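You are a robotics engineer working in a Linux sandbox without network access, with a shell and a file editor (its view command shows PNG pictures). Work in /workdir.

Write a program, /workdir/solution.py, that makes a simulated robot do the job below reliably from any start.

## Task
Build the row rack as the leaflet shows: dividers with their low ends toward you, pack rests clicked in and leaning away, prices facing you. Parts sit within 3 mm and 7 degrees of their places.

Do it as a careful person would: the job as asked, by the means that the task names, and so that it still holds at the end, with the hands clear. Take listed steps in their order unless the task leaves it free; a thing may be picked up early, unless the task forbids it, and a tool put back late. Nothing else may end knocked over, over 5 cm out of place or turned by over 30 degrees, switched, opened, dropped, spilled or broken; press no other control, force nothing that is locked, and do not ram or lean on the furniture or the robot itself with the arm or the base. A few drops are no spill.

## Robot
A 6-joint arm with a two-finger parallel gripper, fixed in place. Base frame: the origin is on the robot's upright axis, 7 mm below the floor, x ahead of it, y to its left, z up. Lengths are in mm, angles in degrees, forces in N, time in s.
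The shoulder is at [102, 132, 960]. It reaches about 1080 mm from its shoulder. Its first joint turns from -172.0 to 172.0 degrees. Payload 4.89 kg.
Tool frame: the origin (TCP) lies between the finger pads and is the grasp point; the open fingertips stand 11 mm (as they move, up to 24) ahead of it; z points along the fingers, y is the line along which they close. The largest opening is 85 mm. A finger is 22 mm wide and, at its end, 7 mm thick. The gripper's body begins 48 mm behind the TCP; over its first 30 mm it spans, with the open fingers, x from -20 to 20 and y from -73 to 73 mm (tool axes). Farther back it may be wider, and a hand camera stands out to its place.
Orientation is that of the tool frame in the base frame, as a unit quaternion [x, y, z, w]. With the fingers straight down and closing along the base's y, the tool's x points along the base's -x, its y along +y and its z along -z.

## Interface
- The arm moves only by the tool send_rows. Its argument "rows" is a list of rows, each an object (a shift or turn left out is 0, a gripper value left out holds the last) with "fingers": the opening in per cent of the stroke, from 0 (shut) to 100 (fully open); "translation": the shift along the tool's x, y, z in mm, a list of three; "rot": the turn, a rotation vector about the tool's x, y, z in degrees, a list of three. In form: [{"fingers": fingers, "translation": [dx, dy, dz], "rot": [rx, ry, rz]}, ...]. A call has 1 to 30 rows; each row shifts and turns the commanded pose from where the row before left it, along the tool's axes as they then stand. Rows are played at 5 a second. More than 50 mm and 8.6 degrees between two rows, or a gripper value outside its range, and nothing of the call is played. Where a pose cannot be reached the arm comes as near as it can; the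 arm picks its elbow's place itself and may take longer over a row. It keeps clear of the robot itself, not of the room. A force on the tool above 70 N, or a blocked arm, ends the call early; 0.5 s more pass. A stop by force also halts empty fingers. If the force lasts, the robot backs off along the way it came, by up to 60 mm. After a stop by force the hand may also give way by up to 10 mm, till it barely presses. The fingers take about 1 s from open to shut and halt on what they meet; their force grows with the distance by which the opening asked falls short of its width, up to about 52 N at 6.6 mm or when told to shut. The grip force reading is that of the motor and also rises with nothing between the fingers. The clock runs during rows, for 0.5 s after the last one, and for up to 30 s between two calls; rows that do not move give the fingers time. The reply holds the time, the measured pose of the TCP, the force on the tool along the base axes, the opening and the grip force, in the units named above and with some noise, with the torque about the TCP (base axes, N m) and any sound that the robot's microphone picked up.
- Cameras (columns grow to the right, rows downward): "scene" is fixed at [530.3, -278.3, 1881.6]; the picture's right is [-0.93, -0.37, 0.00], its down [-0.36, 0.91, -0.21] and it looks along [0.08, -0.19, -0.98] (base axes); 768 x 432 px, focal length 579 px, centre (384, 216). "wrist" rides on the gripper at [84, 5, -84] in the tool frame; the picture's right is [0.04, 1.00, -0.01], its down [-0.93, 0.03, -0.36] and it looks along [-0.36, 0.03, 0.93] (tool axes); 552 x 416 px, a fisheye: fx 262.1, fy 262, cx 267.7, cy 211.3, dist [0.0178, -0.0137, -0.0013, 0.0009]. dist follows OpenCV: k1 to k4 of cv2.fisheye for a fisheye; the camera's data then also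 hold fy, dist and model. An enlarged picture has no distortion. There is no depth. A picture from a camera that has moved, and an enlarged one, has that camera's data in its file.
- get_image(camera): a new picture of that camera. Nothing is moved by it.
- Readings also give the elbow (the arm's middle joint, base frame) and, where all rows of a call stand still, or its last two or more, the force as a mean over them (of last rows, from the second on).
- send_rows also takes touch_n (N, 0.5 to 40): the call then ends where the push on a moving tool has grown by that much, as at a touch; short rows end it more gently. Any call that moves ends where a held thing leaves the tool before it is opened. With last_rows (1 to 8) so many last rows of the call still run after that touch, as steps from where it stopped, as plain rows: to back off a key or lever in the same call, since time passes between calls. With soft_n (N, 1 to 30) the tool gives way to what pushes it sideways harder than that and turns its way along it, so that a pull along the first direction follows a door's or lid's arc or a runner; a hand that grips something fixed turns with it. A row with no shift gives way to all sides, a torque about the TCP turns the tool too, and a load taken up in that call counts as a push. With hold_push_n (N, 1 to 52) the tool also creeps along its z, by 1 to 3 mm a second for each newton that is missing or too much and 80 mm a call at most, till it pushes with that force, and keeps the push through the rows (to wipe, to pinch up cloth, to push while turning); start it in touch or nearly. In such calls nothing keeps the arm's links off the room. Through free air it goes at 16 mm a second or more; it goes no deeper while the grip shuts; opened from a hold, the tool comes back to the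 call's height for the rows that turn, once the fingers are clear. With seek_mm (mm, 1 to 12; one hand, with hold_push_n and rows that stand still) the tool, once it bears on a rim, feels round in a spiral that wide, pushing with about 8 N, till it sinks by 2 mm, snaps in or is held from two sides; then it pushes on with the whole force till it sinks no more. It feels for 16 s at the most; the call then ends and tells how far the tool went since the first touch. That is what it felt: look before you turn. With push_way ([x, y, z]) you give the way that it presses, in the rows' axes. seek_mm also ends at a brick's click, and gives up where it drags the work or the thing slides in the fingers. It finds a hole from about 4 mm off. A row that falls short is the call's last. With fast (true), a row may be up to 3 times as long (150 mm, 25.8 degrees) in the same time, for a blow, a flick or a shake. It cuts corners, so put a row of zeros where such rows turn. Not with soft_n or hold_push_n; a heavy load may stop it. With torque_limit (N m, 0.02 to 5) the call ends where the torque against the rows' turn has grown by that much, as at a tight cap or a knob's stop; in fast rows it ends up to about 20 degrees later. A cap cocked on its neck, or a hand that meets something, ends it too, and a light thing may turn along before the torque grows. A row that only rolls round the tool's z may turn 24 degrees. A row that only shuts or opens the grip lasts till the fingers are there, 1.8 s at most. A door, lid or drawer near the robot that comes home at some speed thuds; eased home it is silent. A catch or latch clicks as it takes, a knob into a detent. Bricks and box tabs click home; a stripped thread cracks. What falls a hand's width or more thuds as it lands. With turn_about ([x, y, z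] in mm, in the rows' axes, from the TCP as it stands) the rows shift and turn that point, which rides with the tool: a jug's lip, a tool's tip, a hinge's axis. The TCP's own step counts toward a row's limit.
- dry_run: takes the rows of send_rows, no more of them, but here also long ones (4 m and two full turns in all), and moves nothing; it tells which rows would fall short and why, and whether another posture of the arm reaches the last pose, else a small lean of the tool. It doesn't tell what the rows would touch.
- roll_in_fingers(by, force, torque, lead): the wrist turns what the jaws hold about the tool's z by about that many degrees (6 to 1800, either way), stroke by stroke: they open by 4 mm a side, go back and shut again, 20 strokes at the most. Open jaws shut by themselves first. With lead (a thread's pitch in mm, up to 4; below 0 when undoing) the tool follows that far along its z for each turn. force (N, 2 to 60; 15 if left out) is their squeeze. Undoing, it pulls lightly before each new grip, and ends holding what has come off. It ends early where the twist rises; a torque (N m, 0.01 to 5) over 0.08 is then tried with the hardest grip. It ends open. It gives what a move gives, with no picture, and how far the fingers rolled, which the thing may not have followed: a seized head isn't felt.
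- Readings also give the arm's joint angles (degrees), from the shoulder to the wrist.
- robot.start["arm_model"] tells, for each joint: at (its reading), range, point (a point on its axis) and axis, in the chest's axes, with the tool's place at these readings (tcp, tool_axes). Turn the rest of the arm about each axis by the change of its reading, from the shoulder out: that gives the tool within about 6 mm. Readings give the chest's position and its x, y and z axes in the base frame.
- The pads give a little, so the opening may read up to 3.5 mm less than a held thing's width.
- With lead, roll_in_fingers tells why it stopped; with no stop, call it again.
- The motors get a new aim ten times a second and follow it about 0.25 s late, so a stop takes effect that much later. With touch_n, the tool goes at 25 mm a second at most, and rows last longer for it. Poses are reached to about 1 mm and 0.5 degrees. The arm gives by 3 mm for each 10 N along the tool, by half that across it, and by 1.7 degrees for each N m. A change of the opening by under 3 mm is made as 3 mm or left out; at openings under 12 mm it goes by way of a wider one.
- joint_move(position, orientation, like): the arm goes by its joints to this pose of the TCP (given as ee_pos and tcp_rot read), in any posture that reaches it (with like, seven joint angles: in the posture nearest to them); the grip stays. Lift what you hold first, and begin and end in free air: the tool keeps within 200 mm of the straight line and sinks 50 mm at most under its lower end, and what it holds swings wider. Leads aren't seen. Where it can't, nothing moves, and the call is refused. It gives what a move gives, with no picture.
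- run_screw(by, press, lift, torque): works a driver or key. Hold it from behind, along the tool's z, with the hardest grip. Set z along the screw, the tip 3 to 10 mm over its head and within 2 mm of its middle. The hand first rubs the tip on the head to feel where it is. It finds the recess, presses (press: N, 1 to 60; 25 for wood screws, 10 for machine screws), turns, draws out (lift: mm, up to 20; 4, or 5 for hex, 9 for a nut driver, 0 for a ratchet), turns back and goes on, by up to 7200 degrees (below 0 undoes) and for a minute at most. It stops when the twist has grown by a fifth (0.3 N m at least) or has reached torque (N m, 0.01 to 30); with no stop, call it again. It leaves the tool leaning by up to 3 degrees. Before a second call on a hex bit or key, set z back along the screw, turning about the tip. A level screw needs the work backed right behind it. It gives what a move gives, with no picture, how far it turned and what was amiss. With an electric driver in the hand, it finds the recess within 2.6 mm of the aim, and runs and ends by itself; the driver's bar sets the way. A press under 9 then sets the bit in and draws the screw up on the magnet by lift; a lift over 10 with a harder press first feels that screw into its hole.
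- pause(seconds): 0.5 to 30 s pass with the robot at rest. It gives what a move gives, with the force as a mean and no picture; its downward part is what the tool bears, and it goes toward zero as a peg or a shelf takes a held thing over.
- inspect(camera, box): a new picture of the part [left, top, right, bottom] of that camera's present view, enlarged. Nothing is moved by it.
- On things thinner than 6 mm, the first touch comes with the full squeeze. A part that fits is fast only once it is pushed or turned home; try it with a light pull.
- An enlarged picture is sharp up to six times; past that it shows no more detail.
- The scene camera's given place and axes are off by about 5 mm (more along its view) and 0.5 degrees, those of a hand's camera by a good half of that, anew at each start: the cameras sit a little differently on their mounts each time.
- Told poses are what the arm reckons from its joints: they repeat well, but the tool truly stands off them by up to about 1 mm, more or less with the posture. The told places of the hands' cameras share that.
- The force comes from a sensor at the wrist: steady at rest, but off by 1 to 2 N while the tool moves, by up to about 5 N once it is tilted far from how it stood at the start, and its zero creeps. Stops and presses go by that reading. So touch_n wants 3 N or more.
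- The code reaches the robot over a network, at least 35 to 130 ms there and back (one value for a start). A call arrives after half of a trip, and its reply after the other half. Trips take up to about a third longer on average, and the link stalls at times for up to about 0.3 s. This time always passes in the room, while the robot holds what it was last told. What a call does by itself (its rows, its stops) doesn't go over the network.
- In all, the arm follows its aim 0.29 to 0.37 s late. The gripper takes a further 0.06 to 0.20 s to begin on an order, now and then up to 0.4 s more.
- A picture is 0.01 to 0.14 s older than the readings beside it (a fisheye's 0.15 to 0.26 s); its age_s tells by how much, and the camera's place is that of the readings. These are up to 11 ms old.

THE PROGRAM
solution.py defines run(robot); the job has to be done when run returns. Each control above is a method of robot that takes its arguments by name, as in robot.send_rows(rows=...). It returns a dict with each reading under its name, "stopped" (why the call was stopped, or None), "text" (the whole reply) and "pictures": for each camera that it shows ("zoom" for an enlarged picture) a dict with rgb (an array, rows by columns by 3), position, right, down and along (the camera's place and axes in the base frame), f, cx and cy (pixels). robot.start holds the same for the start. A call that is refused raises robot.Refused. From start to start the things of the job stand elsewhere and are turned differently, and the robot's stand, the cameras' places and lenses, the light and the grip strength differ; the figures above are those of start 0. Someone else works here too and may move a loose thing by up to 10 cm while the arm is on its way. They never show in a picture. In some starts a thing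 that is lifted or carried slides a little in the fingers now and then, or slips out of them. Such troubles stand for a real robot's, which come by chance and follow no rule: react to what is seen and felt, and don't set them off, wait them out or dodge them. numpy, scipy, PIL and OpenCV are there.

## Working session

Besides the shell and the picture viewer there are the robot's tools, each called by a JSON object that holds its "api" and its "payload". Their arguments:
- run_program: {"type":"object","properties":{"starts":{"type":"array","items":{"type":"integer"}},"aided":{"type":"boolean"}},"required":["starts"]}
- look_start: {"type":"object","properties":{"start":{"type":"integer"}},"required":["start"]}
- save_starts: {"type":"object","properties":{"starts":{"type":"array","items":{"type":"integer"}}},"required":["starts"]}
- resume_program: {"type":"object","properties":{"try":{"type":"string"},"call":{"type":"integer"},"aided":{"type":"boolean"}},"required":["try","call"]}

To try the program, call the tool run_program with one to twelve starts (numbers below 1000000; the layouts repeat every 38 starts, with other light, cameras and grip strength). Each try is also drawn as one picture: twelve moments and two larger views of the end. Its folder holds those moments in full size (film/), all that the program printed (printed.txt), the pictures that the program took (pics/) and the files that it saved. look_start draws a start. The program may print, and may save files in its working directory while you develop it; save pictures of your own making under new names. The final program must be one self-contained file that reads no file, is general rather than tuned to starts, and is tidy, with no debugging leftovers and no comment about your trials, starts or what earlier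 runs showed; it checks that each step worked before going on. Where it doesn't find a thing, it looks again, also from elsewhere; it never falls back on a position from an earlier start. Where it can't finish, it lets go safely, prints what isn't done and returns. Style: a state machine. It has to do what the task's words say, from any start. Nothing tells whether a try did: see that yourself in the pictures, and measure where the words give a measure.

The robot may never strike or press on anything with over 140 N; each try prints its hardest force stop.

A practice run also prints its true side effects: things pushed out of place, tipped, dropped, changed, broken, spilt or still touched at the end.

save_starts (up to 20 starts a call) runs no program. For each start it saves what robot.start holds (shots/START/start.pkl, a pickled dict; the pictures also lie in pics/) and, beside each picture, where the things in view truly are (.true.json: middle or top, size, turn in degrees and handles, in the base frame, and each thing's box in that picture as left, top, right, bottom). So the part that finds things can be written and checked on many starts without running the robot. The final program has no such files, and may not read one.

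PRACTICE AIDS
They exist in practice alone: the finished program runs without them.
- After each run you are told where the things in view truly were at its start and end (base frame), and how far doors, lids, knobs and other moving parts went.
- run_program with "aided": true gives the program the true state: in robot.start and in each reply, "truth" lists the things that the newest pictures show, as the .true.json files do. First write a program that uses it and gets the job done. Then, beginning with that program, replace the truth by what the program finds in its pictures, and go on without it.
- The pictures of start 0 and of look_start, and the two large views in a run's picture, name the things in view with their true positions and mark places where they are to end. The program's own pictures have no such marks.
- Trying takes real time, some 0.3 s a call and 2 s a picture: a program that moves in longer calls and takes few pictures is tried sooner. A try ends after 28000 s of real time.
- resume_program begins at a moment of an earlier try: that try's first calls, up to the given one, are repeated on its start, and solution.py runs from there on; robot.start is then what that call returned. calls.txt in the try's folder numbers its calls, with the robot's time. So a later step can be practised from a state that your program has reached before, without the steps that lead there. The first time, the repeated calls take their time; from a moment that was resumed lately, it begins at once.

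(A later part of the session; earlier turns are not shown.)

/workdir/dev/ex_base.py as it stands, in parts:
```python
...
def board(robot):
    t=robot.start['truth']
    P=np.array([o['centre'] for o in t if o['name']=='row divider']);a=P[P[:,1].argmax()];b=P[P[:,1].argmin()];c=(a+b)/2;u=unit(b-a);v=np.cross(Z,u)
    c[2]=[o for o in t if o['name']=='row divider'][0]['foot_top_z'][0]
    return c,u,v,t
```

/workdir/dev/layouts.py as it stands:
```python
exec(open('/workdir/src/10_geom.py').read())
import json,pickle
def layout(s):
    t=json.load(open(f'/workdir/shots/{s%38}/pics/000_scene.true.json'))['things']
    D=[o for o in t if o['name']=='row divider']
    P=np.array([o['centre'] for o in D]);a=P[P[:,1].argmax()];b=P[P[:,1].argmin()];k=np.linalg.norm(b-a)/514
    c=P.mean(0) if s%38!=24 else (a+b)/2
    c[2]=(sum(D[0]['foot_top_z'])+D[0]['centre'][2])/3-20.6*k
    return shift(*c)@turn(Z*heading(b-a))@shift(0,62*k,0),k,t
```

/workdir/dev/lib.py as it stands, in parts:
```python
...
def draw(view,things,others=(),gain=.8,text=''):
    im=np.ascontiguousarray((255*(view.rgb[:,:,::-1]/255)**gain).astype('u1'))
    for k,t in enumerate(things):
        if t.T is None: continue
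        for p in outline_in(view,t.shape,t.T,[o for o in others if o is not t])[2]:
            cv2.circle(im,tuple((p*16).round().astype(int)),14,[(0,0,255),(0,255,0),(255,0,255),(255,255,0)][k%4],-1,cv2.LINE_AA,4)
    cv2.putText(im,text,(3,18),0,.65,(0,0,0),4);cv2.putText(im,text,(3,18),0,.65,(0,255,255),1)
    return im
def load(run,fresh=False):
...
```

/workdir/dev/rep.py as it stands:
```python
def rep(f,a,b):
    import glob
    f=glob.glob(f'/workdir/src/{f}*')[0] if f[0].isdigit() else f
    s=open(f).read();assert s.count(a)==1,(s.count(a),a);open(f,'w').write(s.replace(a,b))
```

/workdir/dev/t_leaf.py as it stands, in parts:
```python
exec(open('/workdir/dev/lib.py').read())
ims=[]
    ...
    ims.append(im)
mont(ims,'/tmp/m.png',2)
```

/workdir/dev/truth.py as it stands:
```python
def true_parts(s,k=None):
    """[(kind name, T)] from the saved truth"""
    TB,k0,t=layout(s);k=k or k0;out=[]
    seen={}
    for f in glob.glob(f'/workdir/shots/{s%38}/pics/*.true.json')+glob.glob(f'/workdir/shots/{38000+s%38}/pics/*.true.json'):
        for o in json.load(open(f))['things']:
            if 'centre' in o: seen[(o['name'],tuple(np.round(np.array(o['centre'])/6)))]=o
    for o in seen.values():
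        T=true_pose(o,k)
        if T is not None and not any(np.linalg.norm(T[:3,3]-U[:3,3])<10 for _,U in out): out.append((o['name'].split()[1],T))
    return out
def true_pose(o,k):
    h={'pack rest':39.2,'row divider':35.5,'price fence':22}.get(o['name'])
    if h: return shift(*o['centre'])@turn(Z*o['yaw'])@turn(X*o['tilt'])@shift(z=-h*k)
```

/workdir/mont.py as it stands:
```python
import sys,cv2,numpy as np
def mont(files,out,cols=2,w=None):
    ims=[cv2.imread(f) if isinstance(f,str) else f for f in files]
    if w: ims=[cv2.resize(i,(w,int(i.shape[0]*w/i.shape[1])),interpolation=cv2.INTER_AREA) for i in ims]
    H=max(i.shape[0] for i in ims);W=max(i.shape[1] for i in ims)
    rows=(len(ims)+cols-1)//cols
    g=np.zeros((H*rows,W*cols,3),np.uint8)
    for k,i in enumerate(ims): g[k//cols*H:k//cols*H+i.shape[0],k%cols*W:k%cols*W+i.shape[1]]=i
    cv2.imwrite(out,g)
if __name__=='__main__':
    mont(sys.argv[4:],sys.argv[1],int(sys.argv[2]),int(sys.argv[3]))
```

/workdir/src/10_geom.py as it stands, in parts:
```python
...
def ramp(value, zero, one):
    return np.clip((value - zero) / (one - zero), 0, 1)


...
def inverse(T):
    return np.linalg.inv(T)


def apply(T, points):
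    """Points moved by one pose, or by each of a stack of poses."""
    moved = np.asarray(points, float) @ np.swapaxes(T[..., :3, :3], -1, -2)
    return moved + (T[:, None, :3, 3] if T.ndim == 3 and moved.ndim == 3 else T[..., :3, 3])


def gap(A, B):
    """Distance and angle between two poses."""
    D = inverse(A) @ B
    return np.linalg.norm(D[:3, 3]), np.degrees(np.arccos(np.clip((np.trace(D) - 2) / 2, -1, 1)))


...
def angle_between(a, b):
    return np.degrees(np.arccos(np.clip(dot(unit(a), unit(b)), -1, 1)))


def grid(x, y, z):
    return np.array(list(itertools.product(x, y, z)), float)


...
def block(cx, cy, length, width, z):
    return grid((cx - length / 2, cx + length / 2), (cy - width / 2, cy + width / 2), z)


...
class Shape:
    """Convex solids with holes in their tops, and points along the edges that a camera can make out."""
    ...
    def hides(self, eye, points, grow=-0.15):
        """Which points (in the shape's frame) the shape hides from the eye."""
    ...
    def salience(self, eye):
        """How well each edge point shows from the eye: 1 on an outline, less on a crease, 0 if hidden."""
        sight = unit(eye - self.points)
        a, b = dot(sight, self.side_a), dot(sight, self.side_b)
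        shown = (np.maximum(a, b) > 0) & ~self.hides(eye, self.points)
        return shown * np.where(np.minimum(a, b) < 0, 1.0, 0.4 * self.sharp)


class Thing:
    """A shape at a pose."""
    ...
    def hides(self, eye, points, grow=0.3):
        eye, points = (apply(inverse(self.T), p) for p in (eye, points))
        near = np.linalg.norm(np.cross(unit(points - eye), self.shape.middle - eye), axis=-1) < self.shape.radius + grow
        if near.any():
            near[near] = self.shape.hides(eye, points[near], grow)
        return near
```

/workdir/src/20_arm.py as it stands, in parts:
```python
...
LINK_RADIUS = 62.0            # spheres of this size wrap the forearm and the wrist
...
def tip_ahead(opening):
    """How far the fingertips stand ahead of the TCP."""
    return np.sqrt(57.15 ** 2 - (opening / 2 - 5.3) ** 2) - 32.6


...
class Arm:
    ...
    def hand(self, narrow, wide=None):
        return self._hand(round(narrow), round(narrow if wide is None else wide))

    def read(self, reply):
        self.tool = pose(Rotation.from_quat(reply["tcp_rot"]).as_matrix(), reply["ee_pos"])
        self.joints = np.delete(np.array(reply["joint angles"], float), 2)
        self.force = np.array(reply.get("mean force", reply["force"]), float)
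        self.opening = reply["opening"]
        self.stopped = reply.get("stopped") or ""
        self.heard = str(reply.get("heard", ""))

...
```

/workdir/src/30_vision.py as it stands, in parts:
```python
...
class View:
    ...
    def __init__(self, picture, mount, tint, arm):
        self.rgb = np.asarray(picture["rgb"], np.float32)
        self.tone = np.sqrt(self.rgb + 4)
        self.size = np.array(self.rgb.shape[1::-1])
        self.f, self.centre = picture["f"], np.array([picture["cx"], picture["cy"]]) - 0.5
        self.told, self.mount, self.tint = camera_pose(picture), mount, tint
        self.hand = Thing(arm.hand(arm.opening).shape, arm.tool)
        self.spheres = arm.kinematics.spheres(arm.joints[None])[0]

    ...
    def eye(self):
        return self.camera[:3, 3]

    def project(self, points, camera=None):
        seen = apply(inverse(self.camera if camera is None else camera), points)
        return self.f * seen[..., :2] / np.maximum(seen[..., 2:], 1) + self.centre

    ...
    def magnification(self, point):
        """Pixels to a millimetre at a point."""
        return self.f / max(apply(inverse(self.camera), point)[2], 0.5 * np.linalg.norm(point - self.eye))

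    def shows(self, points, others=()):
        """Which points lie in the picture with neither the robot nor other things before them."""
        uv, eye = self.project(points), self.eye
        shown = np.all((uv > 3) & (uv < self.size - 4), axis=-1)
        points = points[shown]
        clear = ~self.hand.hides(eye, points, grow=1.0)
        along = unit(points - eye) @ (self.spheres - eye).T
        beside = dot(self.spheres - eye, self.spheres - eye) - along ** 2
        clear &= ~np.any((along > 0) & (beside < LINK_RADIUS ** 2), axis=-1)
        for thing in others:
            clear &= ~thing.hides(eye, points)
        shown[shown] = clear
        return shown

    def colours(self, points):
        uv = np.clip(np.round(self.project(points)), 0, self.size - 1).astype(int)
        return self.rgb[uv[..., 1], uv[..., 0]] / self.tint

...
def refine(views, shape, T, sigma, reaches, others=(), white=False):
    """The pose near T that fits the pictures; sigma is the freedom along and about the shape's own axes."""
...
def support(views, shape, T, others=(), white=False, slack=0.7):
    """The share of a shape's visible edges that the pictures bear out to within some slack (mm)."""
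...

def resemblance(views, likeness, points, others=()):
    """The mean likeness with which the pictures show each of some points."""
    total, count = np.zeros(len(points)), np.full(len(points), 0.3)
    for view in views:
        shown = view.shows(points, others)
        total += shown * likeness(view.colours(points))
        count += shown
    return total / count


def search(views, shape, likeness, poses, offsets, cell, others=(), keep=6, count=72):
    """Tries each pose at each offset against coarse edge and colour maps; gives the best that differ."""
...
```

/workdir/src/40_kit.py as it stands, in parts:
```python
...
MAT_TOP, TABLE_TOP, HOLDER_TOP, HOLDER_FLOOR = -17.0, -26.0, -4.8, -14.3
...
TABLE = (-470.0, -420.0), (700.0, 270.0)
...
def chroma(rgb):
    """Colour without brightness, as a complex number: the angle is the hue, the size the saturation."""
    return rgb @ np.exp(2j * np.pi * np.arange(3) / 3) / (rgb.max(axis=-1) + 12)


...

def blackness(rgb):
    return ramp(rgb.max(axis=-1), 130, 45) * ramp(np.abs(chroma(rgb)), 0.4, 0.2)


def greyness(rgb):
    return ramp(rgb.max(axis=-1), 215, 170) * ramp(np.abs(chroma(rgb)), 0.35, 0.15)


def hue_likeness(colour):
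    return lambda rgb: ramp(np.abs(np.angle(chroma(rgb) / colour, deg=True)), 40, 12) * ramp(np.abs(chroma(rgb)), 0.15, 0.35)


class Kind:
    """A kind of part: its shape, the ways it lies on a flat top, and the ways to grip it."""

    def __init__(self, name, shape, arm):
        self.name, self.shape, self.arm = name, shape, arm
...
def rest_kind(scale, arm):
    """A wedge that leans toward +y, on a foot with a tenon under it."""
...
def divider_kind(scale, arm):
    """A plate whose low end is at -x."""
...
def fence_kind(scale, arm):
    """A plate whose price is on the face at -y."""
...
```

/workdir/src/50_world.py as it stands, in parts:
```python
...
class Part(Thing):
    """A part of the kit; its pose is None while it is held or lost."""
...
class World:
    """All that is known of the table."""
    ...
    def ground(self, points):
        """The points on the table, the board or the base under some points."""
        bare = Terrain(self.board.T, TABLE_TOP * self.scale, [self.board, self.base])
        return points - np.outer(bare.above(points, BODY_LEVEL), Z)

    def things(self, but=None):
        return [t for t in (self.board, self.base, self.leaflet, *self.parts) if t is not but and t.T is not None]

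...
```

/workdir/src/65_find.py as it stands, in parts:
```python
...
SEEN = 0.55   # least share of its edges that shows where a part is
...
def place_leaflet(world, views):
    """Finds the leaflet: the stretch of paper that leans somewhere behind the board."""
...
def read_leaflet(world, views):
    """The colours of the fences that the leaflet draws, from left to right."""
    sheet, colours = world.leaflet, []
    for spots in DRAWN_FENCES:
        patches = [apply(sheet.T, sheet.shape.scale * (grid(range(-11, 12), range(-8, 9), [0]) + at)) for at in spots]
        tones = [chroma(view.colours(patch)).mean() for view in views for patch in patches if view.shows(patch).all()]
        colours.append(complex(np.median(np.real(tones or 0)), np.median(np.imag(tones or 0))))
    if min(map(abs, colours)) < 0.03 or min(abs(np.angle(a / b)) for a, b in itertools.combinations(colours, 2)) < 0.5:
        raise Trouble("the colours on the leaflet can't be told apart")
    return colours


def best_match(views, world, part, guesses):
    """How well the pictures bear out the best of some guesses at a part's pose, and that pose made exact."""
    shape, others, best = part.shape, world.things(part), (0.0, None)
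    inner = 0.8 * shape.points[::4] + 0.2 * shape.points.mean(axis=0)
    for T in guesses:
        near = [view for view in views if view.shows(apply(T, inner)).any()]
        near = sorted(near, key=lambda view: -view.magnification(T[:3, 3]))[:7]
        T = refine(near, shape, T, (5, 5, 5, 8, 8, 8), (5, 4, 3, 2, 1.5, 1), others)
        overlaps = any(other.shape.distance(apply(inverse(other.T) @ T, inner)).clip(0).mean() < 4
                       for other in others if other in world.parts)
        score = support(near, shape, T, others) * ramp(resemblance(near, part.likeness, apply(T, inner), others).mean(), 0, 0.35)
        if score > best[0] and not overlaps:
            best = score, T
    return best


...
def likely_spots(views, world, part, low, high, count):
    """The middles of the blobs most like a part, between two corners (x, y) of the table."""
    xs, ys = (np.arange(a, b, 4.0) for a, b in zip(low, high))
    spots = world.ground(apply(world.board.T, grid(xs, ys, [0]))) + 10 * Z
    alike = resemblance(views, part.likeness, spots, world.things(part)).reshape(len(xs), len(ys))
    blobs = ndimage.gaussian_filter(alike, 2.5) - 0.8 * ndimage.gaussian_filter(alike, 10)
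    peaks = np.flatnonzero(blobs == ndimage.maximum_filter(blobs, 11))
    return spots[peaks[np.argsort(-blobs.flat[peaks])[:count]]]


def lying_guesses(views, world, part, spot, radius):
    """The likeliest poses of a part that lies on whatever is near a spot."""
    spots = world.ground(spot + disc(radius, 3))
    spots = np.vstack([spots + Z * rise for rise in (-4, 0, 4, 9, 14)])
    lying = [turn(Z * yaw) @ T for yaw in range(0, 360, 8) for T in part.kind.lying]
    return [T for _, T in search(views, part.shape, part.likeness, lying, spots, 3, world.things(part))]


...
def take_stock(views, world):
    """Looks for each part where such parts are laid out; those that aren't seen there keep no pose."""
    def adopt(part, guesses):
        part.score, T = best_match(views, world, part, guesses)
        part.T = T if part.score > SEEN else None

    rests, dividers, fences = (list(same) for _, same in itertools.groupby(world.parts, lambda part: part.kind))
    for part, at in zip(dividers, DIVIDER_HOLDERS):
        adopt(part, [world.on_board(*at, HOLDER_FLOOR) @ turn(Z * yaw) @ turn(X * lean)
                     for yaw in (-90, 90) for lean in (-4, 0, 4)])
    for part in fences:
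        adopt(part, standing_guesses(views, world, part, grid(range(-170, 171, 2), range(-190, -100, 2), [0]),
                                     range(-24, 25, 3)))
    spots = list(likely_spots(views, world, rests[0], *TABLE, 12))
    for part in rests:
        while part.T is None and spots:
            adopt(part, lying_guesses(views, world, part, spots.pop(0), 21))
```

```bash
cd /workdir && cat > dev/t_blob.py <<'E'
exec(open('/workdir/dev/lib.py').read())
ims=[]
for d in sys.argv[1:]:
    L=load(d);w=World(L['base'],L['scale']);w.board.T=L['board'];k=w.scale;arm=L['arm']
    vs=L['tagged']('survey','over','tile')[2:];place_leaflet(w,vs)
    xs, ys = (np.arange(a, b, 4.0) for a, b in zip(*TABLE))
    spots = w.ground(apply(w.board.T, grid(xs, ys, [0]))) + 10 * Z
    a=resemblance(vs,blackness,spots,w.things()).reshape(len(xs),len(ys))
    im=cv2.cvtColor(cv2.resize((a.T[::-1]*255).astype('u1'),None,fx=2,fy=2),cv2.COLOR_GRAY2BGR)
    p=Part(rest_kind(k,arm),blackness,[])
    for i,s in enumerate(likely_spots(vs,w,p,*TABLE,12)):
        q=apply(inverse(w.board.T),s);cv2.putText(im,str(i),(int((q[0]-xs[0])/2),int((ys[-1]-q[1])/2)),0,.5,(0,0,255),2)
    for n,T in true_parts(L['s']):
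        q=apply(inverse(w.board.T)@T,[0,0,39])
        if n=='rest': cv2.circle(im,(int((q[0]-xs[0])/2),int((ys[-1]-q[1])/2)),26,(0,255,0))
    ims.append(im)
mont(ims,'/tmp/m.png',3)
E
python dev/t_blob.py 022_start38002 022_start38012 022_start38009 022_start38030 022_start38017 022_start38011
```

```text
(no output)
```

View /tmp/m.png

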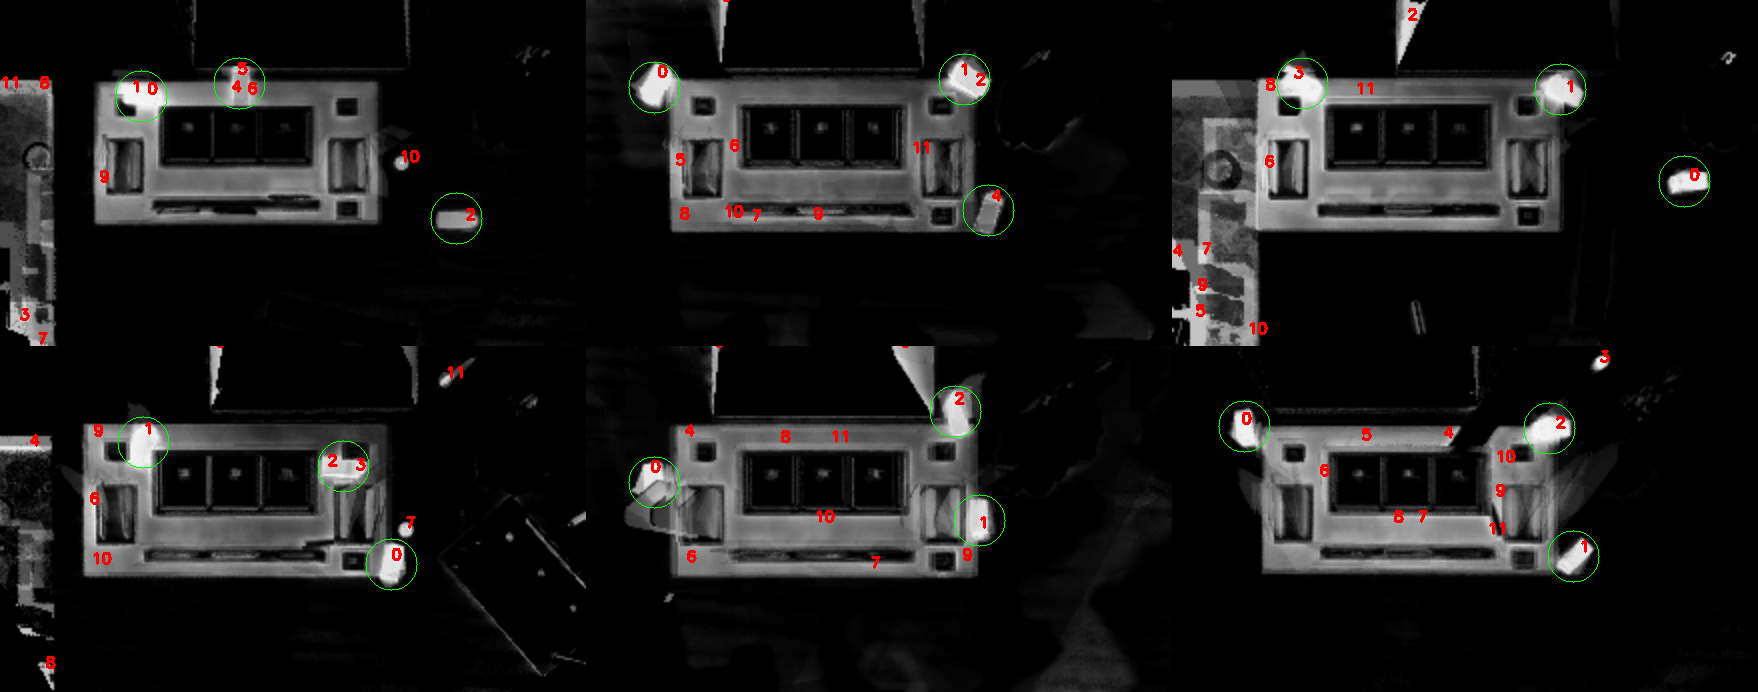

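```bash
cd /workdir && cat > dev/t_col.py <<'E'
exec(open('/workdir/dev/lib.py').read())
A={}
for d in sorted(glob.glob('runs/022*')):
    L=load(d[5:]);w=World(L['base'],L['scale']);w.board.T=L['board'];k=w.scale;arm=L['arm']
    vs=L['tagged']('survey','over','tile')[2:];Ts=pickle.load(open(d+'/stock.pkl','rb'))[0]
    R,D,F=rest_kind(k,arm),divider_kind(k,arm),fence_kind(k,arm);TP=true_parts(L['s'])
    w.parts=[Thing(K.shape,T) for K,T in zip([R]*3+[D]*4+[F]*3,Ts)]
    for n,p in zip(['rest']*3+['div']*4+['blue','yellow','green'],w.parts):
        if p.T is None or min(gap(p.T,T)[0] for _,T in TP)>10: continue
        P=apply(p.T,0.85*p.shape.points[::4]+.15*p.shape.points.mean(0)) if n in('rest','div') else apply(p.T,grid(range(-35,36,3),[0],[43*k]))
        for v in vs: A.setdefault(n,[]).append(v.colours(P[v.shows(P,w.things(p))]))
    for n,P in (('mat',grid(range(-140,141,20),(-80,-100,90),[MAT_TOP+1])),('table',grid(range(-140,241,20),(-220,-260),[TABLE_TOP+1])),('holder',grid((-234,234),range(-100,-20,10),[0]))):
        P=apply(w.board.T,P*k)
        for v in vs: A.setdefault(n,[]).append(v.colours(P[v.shows(P,w.things())]))
for n,c in A.items():
    c=np.vstack(c);z=chroma(c);m=c.max(1);q=(5,25,50,75,95);u=z*(m+12)
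    print(n,'max',np.percentile(m,q).round(),'sat',np.percentile(abs(z),q),'hue',np.percentile(np.angle(z,deg=True)%360,q).round(),'green',np.percentile(c[:,1]-(c[:,0]+c[:,2])/2,q).round())
E
python dev/t_col.py
```

```text
rest max [18. 28. 38. 50. 74.] sat [0.01 0.03 0.05 0.08 0.24] hue [ 16.  41. 202. 238. 309.] green [-2. -1. -0.  0.  2.]
div max [ 65.  79.  96. 123. 173.] sat [0.01 0.03 0.05 0.1  0.2 ] hue [ 18.  32.  54. 208. 268.] green [-3. -1.  0.  1.  3.]
blue max [109. 150. 178. 193. 234.] sat [0.33 0.4  0.44 0.48 0.53] hue [202. 205. 206. 209. 212.] green [-2.  1.  5.  8. 13.]
yellow max [116. 183. 210. 228. 256.] sat [0.39 0.48 0.53 0.59 0.65] hue [43. 47. 49. 51. 55.] green [19. 31. 37. 44. 52.]
mat max [ 60.  80.  91. 101. 147.] sat [0.08 0.09 0.1  0.11 0.58] hue [ 19. 139. 150. 159. 170.] green [-20.   6.   8.   9.  12.]
table max [ 99. 133. 148. 162. 204.] sat [0.26 0.32 0.35 0.39 0.43] hue [18. 24. 38. 41. 47.] green [-10.  -6.   7.  12.  17.]
holder max [ 84. 104. 120. 139. 156.] sat [0.24 0.29 0.32 0.34 0.37] hue [24. 27. 30. 33. 35.] green [-4. -2. -0.  2.  4.]
green max [119. 138. 161. 179. 201.] sat [0.28 0.32 0.37 0.4  0.46] hue [116. 118. 120. 123. 125.] green [49. 55. 62. 70. 81.]
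```

```bash
cd /workdir && python - <<'E'
exec(open('/workdir/dev/rep.py').read())
s=open('src/40_kit.py').read()
a=s.index('def blackness');b=s.index('def hue_likeness')
s=s[:a]+'''def greyness(rgb):
    """Grey, but neither white like the base nor greenish like the board."""
    colour = chroma(rgb)
    green = np.real(colour / np.exp(2.4j))
    return ramp(rgb.max(axis=-1), 215, 170) * ramp(np.abs(colour), 0.3, 0.15) * ramp(green, 0.09, 0.045)


def blackness(rgb):
    return ramp(rgb.max(axis=-1), 150, 50) * greyness(rgb)


'''+s[b:]
open('src/40_kit.py','w').write(s)
rep('65','''        patches = [apply(sheet.T, sheet.shape.scale * (grid(range(-11, 12), range(-8, 9), [0]) + at)) for at in spots]
        tones = [chroma(view.colours(patch)).mean() for view in views for patch in patches if view.shows(patch).all()]
''','''        patches = [apply(sheet.T, sheet.shape.scale * (grid(range(-11, 12), range(-8, 9), [0]) + at)) for at in spots]
        tones = [chroma(view.colours(patch)).mean() - chroma(view.colours(patch + to_paper)).mean()
                 for view in views for patch in patches if view.shows(np.vstack([patch, patch + to_paper])).all()]
''')
rep('65','''    sheet, colours = world.leaflet, []
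''','''    sheet, colours = world.leaflet, []
    to_paper = -34 * sheet.T[:3, 1]
''')
rep('65','''    spots = list(likely_spots(views, world, rests[0], *TABLE, 12))
    for part in rests:
        while part.T is None and spots:
            adopt(part, lying_guesses(views, world, part, spots.pop(0), 21))
''','''    found = [best_match(views, world, rests[0], lying_guesses(views, world, rests[0], spot, 21))
             for spot in likely_spots(views, world, rests[0], *TABLE, 7)]
    print(np.array([s for s, T in found]))
    for part in rests:
        adopt(part, [T for score, T in found if score > SEEN])
''')
rep('65','ndimage.gaussian_filter(alike, 2.5) - 0.8 * ndimage.gaussian_filter(alike, 10)','ndimage.gaussian_filter(alike, 4) - 0.8 * ndimage.gaussian_filter(alike, 12)')
rep('65','''        near = [view for view in views if view.shows(apply(T, inner)).any()]
        near = sorted(near, key=lambda view: -view.magnification(T[:3, 3]))[:7]
''','''        near = clearest(views, apply(T, shape.middle), 7)
''')
rep('65','''    return [T for _, T in search(views, part.shape, part.likeness, lying, spots, 3, world.things(part))]''','''    return [T for _, T in search(clearest(views, spot, 5), part.shape, part.likeness, lying, spots, 3, world.things(part))]''')
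rep('30','def resemblance(','''def clearest(views, point, count):
    """The views that show a point's surroundings largest."""
    around = point + grid((-20, 20), (-20, 20), [0])
    worth = [view.shows(around).mean() * view.magnification(point) for view in views]
    return [views[i] for i in np.argsort(worth)[::-1][:count] if worth[i] > 0]


def resemblance(''')
E
python dev/t_stock.py '022*0?' > /tmp/a.txt 2>&1 & python -m cProfile -s cumtime dev/t_stock.py '022*[123]?' | head -42 | cut -c1-200; wait; cat /tmp/a.txt
```

```text
11 leaflet [-67. 146. -20.] 0.98 0.98 [-153.   53.  119.] [0.09 0.14 0.08] [0.99 1.   1.01]
[0.7  0.79 0.73 0.41 0.23 0.25 0.29]
    p0.79(2.7,2) p0.73(1.7,1) p0.70(1.8,2) d0.86(2.6,1) d0.86(1.8,1) d0.83(1.3,1) d0.91(1.9,0) f0.91(1.5,0)7.3 f0.94(1.9,0)5.6 f0.91(1.4,1)5.6 0.5 0.6 37.8
12 leaflet [ -0. 137. -21.] 0.96 0.99 [-152.   54.  130.] [0.09 0.12 0.06] [0.95 0.98 1.07]
[0.73 0.8  0.75 0.74 0.22 0.52 0.24]
    p0.79(2.6,3) p0.75(1.9,2) p0.72(4.5,5) d0.87(5.0,1) d0.85(3.4,1) d0.88(3.1,1) d0.93(3.1,1) f0.71(6.5,7)3.2 f0.91(3.4,1)3.6 f0.90(4.3,180)0.1 0.4 0.6 28.3
17 leaflet [  0. 131. -21.] 1.04 0.99 [-163.   48.  110.] [0.08 0.1  0.06] [0.96 1.07 0.97]
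[0.82 0.75 0.78 0.33 0.68 0.19 0.3 ]
    p0.82(1.1,2) p0.78(1.9,1) p0.75(1.0,17) d0.85(2.5,2) d0.85(1.9,1) d0.90(1.8,0) d0.75(3.3,0) f0.87(1.1,0)3.3 f0.92(0.5,1)5.5 f0.95(1.1,1)5.3 0.4 0.6 28.5
23 leaflet [ 76. 134. -20.] 1.01 0.99 [-160.   50.  112.] [0.07 0.13 0.08] [1.01 1.06 0.93]
[0.75 0.78 0.83 0.55 0.33 0.41 0.46]
    p0.83(1.6,3) p0.78(0.9,2) p0.75(3.0,2) d0.91(2.8,1) d0.88(1.2,1) d0.86(1.1,1) d0.80(0.7,1) f0.94(0.8,0)6.0 f0.95(0.8,1)4.9 f0.91(0.6,0)4.2 0.4 0.6 23.4
30 leaflet [155. 146. -21.] 0.96 0.99 [-148.   43.  112.] [0.11 0.18 0.1 ] [1.   1.01 1.  ]
[0.8  0.71 0.74 0.62 0.41 0.34 0.27]
    p0.80(2.0,3) p0.75(1.9,3) p0.68(1.1,16) d0.92(3.6,2) d0.93(1.9,0) d0.92(1.2,1) d0.89(1.4,2) f0.83(1.4,0)4.5 f0.79(1.8,2)4.8 f0.64(7.0,2)4.1 0.4 0.6 29.0
         65883872 function calls (65866004 primitive calls) in 154.140 seconds

   Ordered by: cumulative time

   ncalls  tottime  percall  cumtime  percall filename:lineno(function)
    538/1    0.005    0.000  154.145  154.145 {built-in method builtins.exec}
        1    0.003    0.003  154.145  154.145 t_stock.py:1(<module>)
        5    0.012    0.002  146.215   29.243 65_find.py:119(take_stock)
       85    0.011    0.000   79.899    0.940 65_find.py:60(best_match)
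    33113    2.099    0.000   68.387    0.002 30_vision.py:52(shows)
      452    0.846    0.002   64.448    0.143 30_vision.py:160(fit)
      447    0.005    0.000   63.229    0.141 30_vision.py:196(refine)
   237038    2.763    0.000   62.405    0.000 10_geom.py:202(hides)
       50    4.275    0.086   58.137    1.163 30_vision.py:236(search)
    98751   19.243    0.000   42.591    0.000 10_geom.py:168(hides)
    19333    0.682    0.000   42.309    0.002 30_vision.py:148(outline_in)
       50    0.000    0.000   41.834    0.837 65_find.py:121(adopt)
  2437551   35.609    0.000   35.609    0.000 {method 'reduce' of 'numpy.ufunc' objects}
       15    0.002    0.000   32.331    2.155 65_find.py:75(standing_guesses)
       35    0.016    0.000   27.232    0.778 65_find.py:92(lying_guesses)
    17583    1.680    0.000   24.864    0.001 30_vision.py:89(edges_near)
    18702   20.847    0.001   20.847    0.001 {GaussianBlur}
      373   11.057    0.030   17.940    0.048 30_vision.py:70(evidence)
   582463    0.261    0.000   14.834    0.000 {method 'max' of 'numpy.ndarray' objects}
   583418    0.153    0.000   14.575    0.000 _methods.py:41(_amax)
    22079    0.697    0.000   11.901    0.001 10_geom.py:180(salience)
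   485753    0.193    0.000   11.884    0.000 {method 'min' of 'numpy.ndarray' objects}
02 leaflet [130. 135. -20.] 1.01 0.96 [-147.   51.   95.] [0.08 0.1  0.07] [1.02 1.05 0.93]
[0.6  0.79 0.8  0.5  0.42 0.35 0.34]
    p0.79(4.6,178) p0.78(1.7,2) p0.65(2.0,2) d0.95(0.6,1) d0.89(1.2,0) d0.88(1.3,1) d0.86(0.6,0) f0.90(0.7,1)7.1 f0.96(0.4,1)6.4 f0.93(1.4,1)4.3 0.4 0.5 28.6
07 leaflet [-13. 135. -21.] 1.06 0.99 [-153.   52.  127.] [0.07 0.13 0.06] [0.96 0.99 1.05]
[0.79 0.86 0.83 0.25 0.28 0.35 0.29]
    p0.85(1.3,5) p0.83(2.4,1) p0.79(2.2,7) d0.87(1.4,1) d0.94(1.3,1) d0.83(1.4,1) d0.95(1.9,3) f0.94(0.2,1)2.0 f0.80(2.5,5)1.9 NONE(0.30) 0.4 0.5 28.9
09 leaflet [200. 131. -20.] 1.05 0.98 [-142.   45.  119.] [0.12 0.16 0.08] [0.99 0.99 1.02]
[0.66 0.74 0.68 0.41 0.44 0.51 0.47]
    p0.74(2.9,2) p0.69(1.5,3) p0.66(1.7,3) d0.92(3.4,0) d0.88(2.4,1) d0.85(1.9,1) d0.75(1.4,1) f0.95(1.9,0)3.9 f0.93(1.4,0)3.7 f0.91(1.4,1)2.1 0.5 0.5 22.1
```

```bash
cd /workdir && cat > dev/t_off.py <<'E'
exec(open('/workdir/dev/lib.py').read())
for d in sorted(glob.glob('runs/'+sys.argv[1])):
    L=load(d[5:]);k=L['scale'];Ts=pickle.load(open(d+'/stock.pkl','rb'))[0];TP=true_parts(L['s'],k);E=[]
    for T,h in zip(Ts[3:],[35.5]*4+[22]*3):
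        if T is not None: E.append(min((apply(T,[0,0,h*k])-apply(U,[0,0,h*k]) for n,U in TP),key=np.linalg.norm))
    print(d[-2:],np.median(E,0)@L['board'][:3,:3],L['mounts']['wrist'],[int(angle_between(e['tool'][:3,2],-Z)) for e in L['log'][2:6]],'%.3f %.3f'%(k,layout(L['s'])[1]))
E
python dev/t_off.py '022*'
```

```text
02 [ 0.17  0.28 -0.27] [ 2.31  2.09 -4.69  0.36 -0.4   0.11] [18, 0, 36, 17] 0.968 0.970
07 [-0.34  0.41  0.99] [ 3.1   0.4  -4.59  0.12 -0.06  0.34] [17, 0, 35, 17] 1.018 1.016
09 [ 0.27 -1.78 -0.33] [ 1.27 -2.85  1.59 -0.19  0.15  0.03] [17, 0, 35, 17] 1.037 1.034
11 [ 0.81 -0.03  0.94] [-0.94 -2.38 -5.24  0.11  0.22 -0.21] [18, 0, 35, 18] 0.998 1.004
12 [ 1.14  1.74 -3.04] [-1.42 -0.04  2.66  0.39  0.14  0.04] [18, 0, 17, 17] 1.030 1.037
17 [-0.93 -0.11  0.4 ] [ 0.94 -1.64 -0.76 -0.03 -0.17  0.02] [18, 0, 35, 18] 1.033 1.038
23 [-0.04  0.05 -0.8 ] [-3.62  3.36  2.89  0.35 -0.04  0.03] [18, 0, 35, 18] 0.982 0.986
30 [ 0.69 -0.95  0.93] [-0.07  1.24  4.82  0.12  0.12 -0.16] [17, 0, 36, 18] 1.033 1.036
```

```bash
cd /workdir && cat > dev/t_fing.py <<'E'
exec(open('/workdir/dev/lib.py').read())
ims=[]
for d in sorted(glob.glob('runs/022*'))[1:7:2]:
    L=load(d[5:]);v=L['tagged']('over')[2];e=L['log'][v.index];o=e['opening'];t=tip_ahead(o)
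    sh=Shape([block(0,s*(o/2+3.5),22,7,(t-38,t)) for s in (-1,1)],(),1.5)
    im=draw(v,[],gain=.55);im=cv2.resize(im,None,fx=3,fy=3,interpolation=cv2.INTER_CUBIC)
    m=sh.salience(apply(inverse(e['tool']),v.eye))>0
    for p in v.project(apply(e['tool'],sh.points[m])): cv2.circle(im,tuple(((p+.5)*3-.5).round().astype(int)),1,(0,0,255),-1)
    for s in (-1,1):
        c=(v.project(apply(e['tool'],[0,s*46,t-14]))*3).astype(int);ims.append(im[max(0,c[1]-220):c[1]+220,max(0,c[0]-160):c[0]+160])
    print(o)
mont(ims,'/tmp/m.png',6)
E
python dev/t_fing.py
```

```text
85.3
85.0
85.1
```

View /tmp/m.png

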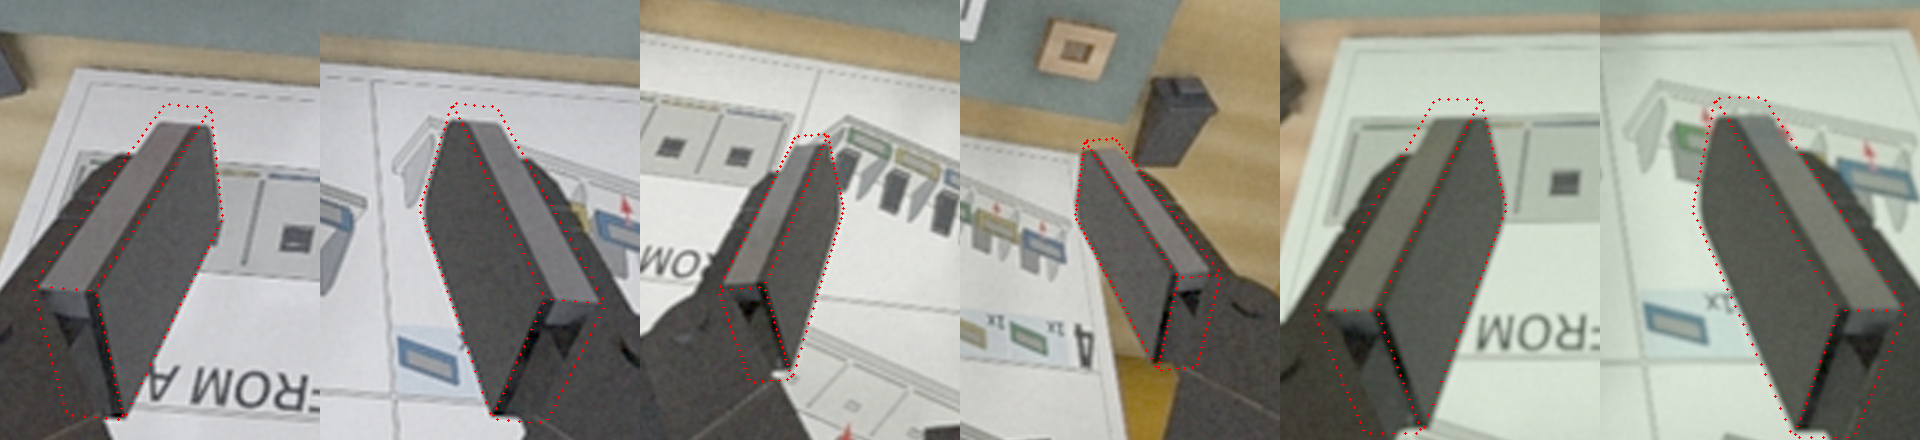

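```bash
cd /workdir && python - <<'E'
exec(open('/workdir/dev/rep.py').read())
rep('30','self.hand = Thing(arm.hand(arm.opening).shape, arm.tool)','self.in_front = [Thing(arm.hand(arm.opening).shape, arm.tool)]')
rep('30','''        clear = ~self.hand.hides(eye, points, grow=1.0)
''','')
rep('30','''        clear &= ~np.any((along > 0) & (beside < LINK_RADIUS ** 2), axis=-1)
''','''        clear = ~np.any((along > 0) & (beside < LINK_RADIUS ** 2), axis=-1)
        for thing in self.in_front:
            clear &= ~thing.hides(eye, points, grow=1.0)
''')
E
cat > dev/t_fing.py <<'E'
exec(open('/workdir/dev/lib.py').read())
def pads(p,o=85):
    tip,back,hw,ch,cz,th,yi=p
    return Shape([[(sx*x,s*(o/2+yi+y),z) for sx in (-1,1) for y in (0,th) for x,z in ((hw-ch,tip),(hw,tip-cz),(hw,back))] for s in (-1,1)],(),1.)
D=[]
for d in sorted(glob.glob('runs/022*')):
    L=load(d[5:]);vs=L['tagged']('over','survey')[2:];vs=[v for v in vs if (v.project(apply(L['log'][v.index]['tool'],[0,0,-20]))<540).all()]
    for v in vs: v.told=inverse(L['log'][v.index]['tool'])@v.told;v.in_front=[];v.spheres=v.spheres*0-1e4
    D.append(vs[:3])
P=np.array([11,-27,11,1.5,3,7,0.])
def score(p,show=False):
    sh=pads(p);S=[]
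    for vs in D:
        T=refine(vs,sh,np.eye(4),(3,3,3,.01,.01,.01),(3,2,1.5,1,.7,.5));S.append(support(vs,sh,T,slack=.15))
        if show: print(T[:3,3],'%.2f'%S[-1],len(vs));show.append((vs[0],T))
    return np.mean(S)
best=score(P)
for step in (1,.5,.25):
    for i in range(6):
        for sg in (1,-1):
            while True:
                Q=P.copy();Q[i]+=sg*step
                if min(Q[3:5])<.1: break
                s=score(Q)
                if s<=best: break
                best,P=s,Q
print(P,best);R=[0];score(P,R);sh=pads(P);ims=[]
for v,T in R[2:8:2]:
    im=draw(v,[],gain=.55);im=cv2.resize(im,None,fx=3,fy=3,interpolation=cv2.INTER_CUBIC)
    m=sh.salience(apply(inverse(T),v.eye))>0
    for p in v.project(apply(T,sh.points[m])): cv2.circle(im,tuple(((p+.5)*3-.5).round().astype(int)),1,(0,0,255),-1)
    for s in (-1,1):
        c=(v.project(np.array([0,s*46,-3.]))*3).astype(int);ims.append(im[max(0,c[1]-220):c[1]+220,max(0,c[0]-160):c[0]+160])
mont(ims,'/tmp/m.png',6)
E
time python dev/t_fing.py
```

```text
[  9.5  -27.    10.75   1.5    8.75   6.75   0.  ] 0.7918944113478261
[0.05 0.13 0.36] 0.76 3
[-0.08  0.35 -0.22] 0.79 3
[1.32 0.04 0.09] 0.76 3
[-0.69 -0.4   1.59] 0.79 3
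[-0.35 -0.17  3.72] 0.83 3
[-0.42  0.61  0.32] 0.83 3
[-0.07  0.05  0.71] 0.80 3
[0.04 0.03 0.58] 0.77 3
real	0m21.681s
user	0m21.734s
sys	0m0.148s
```

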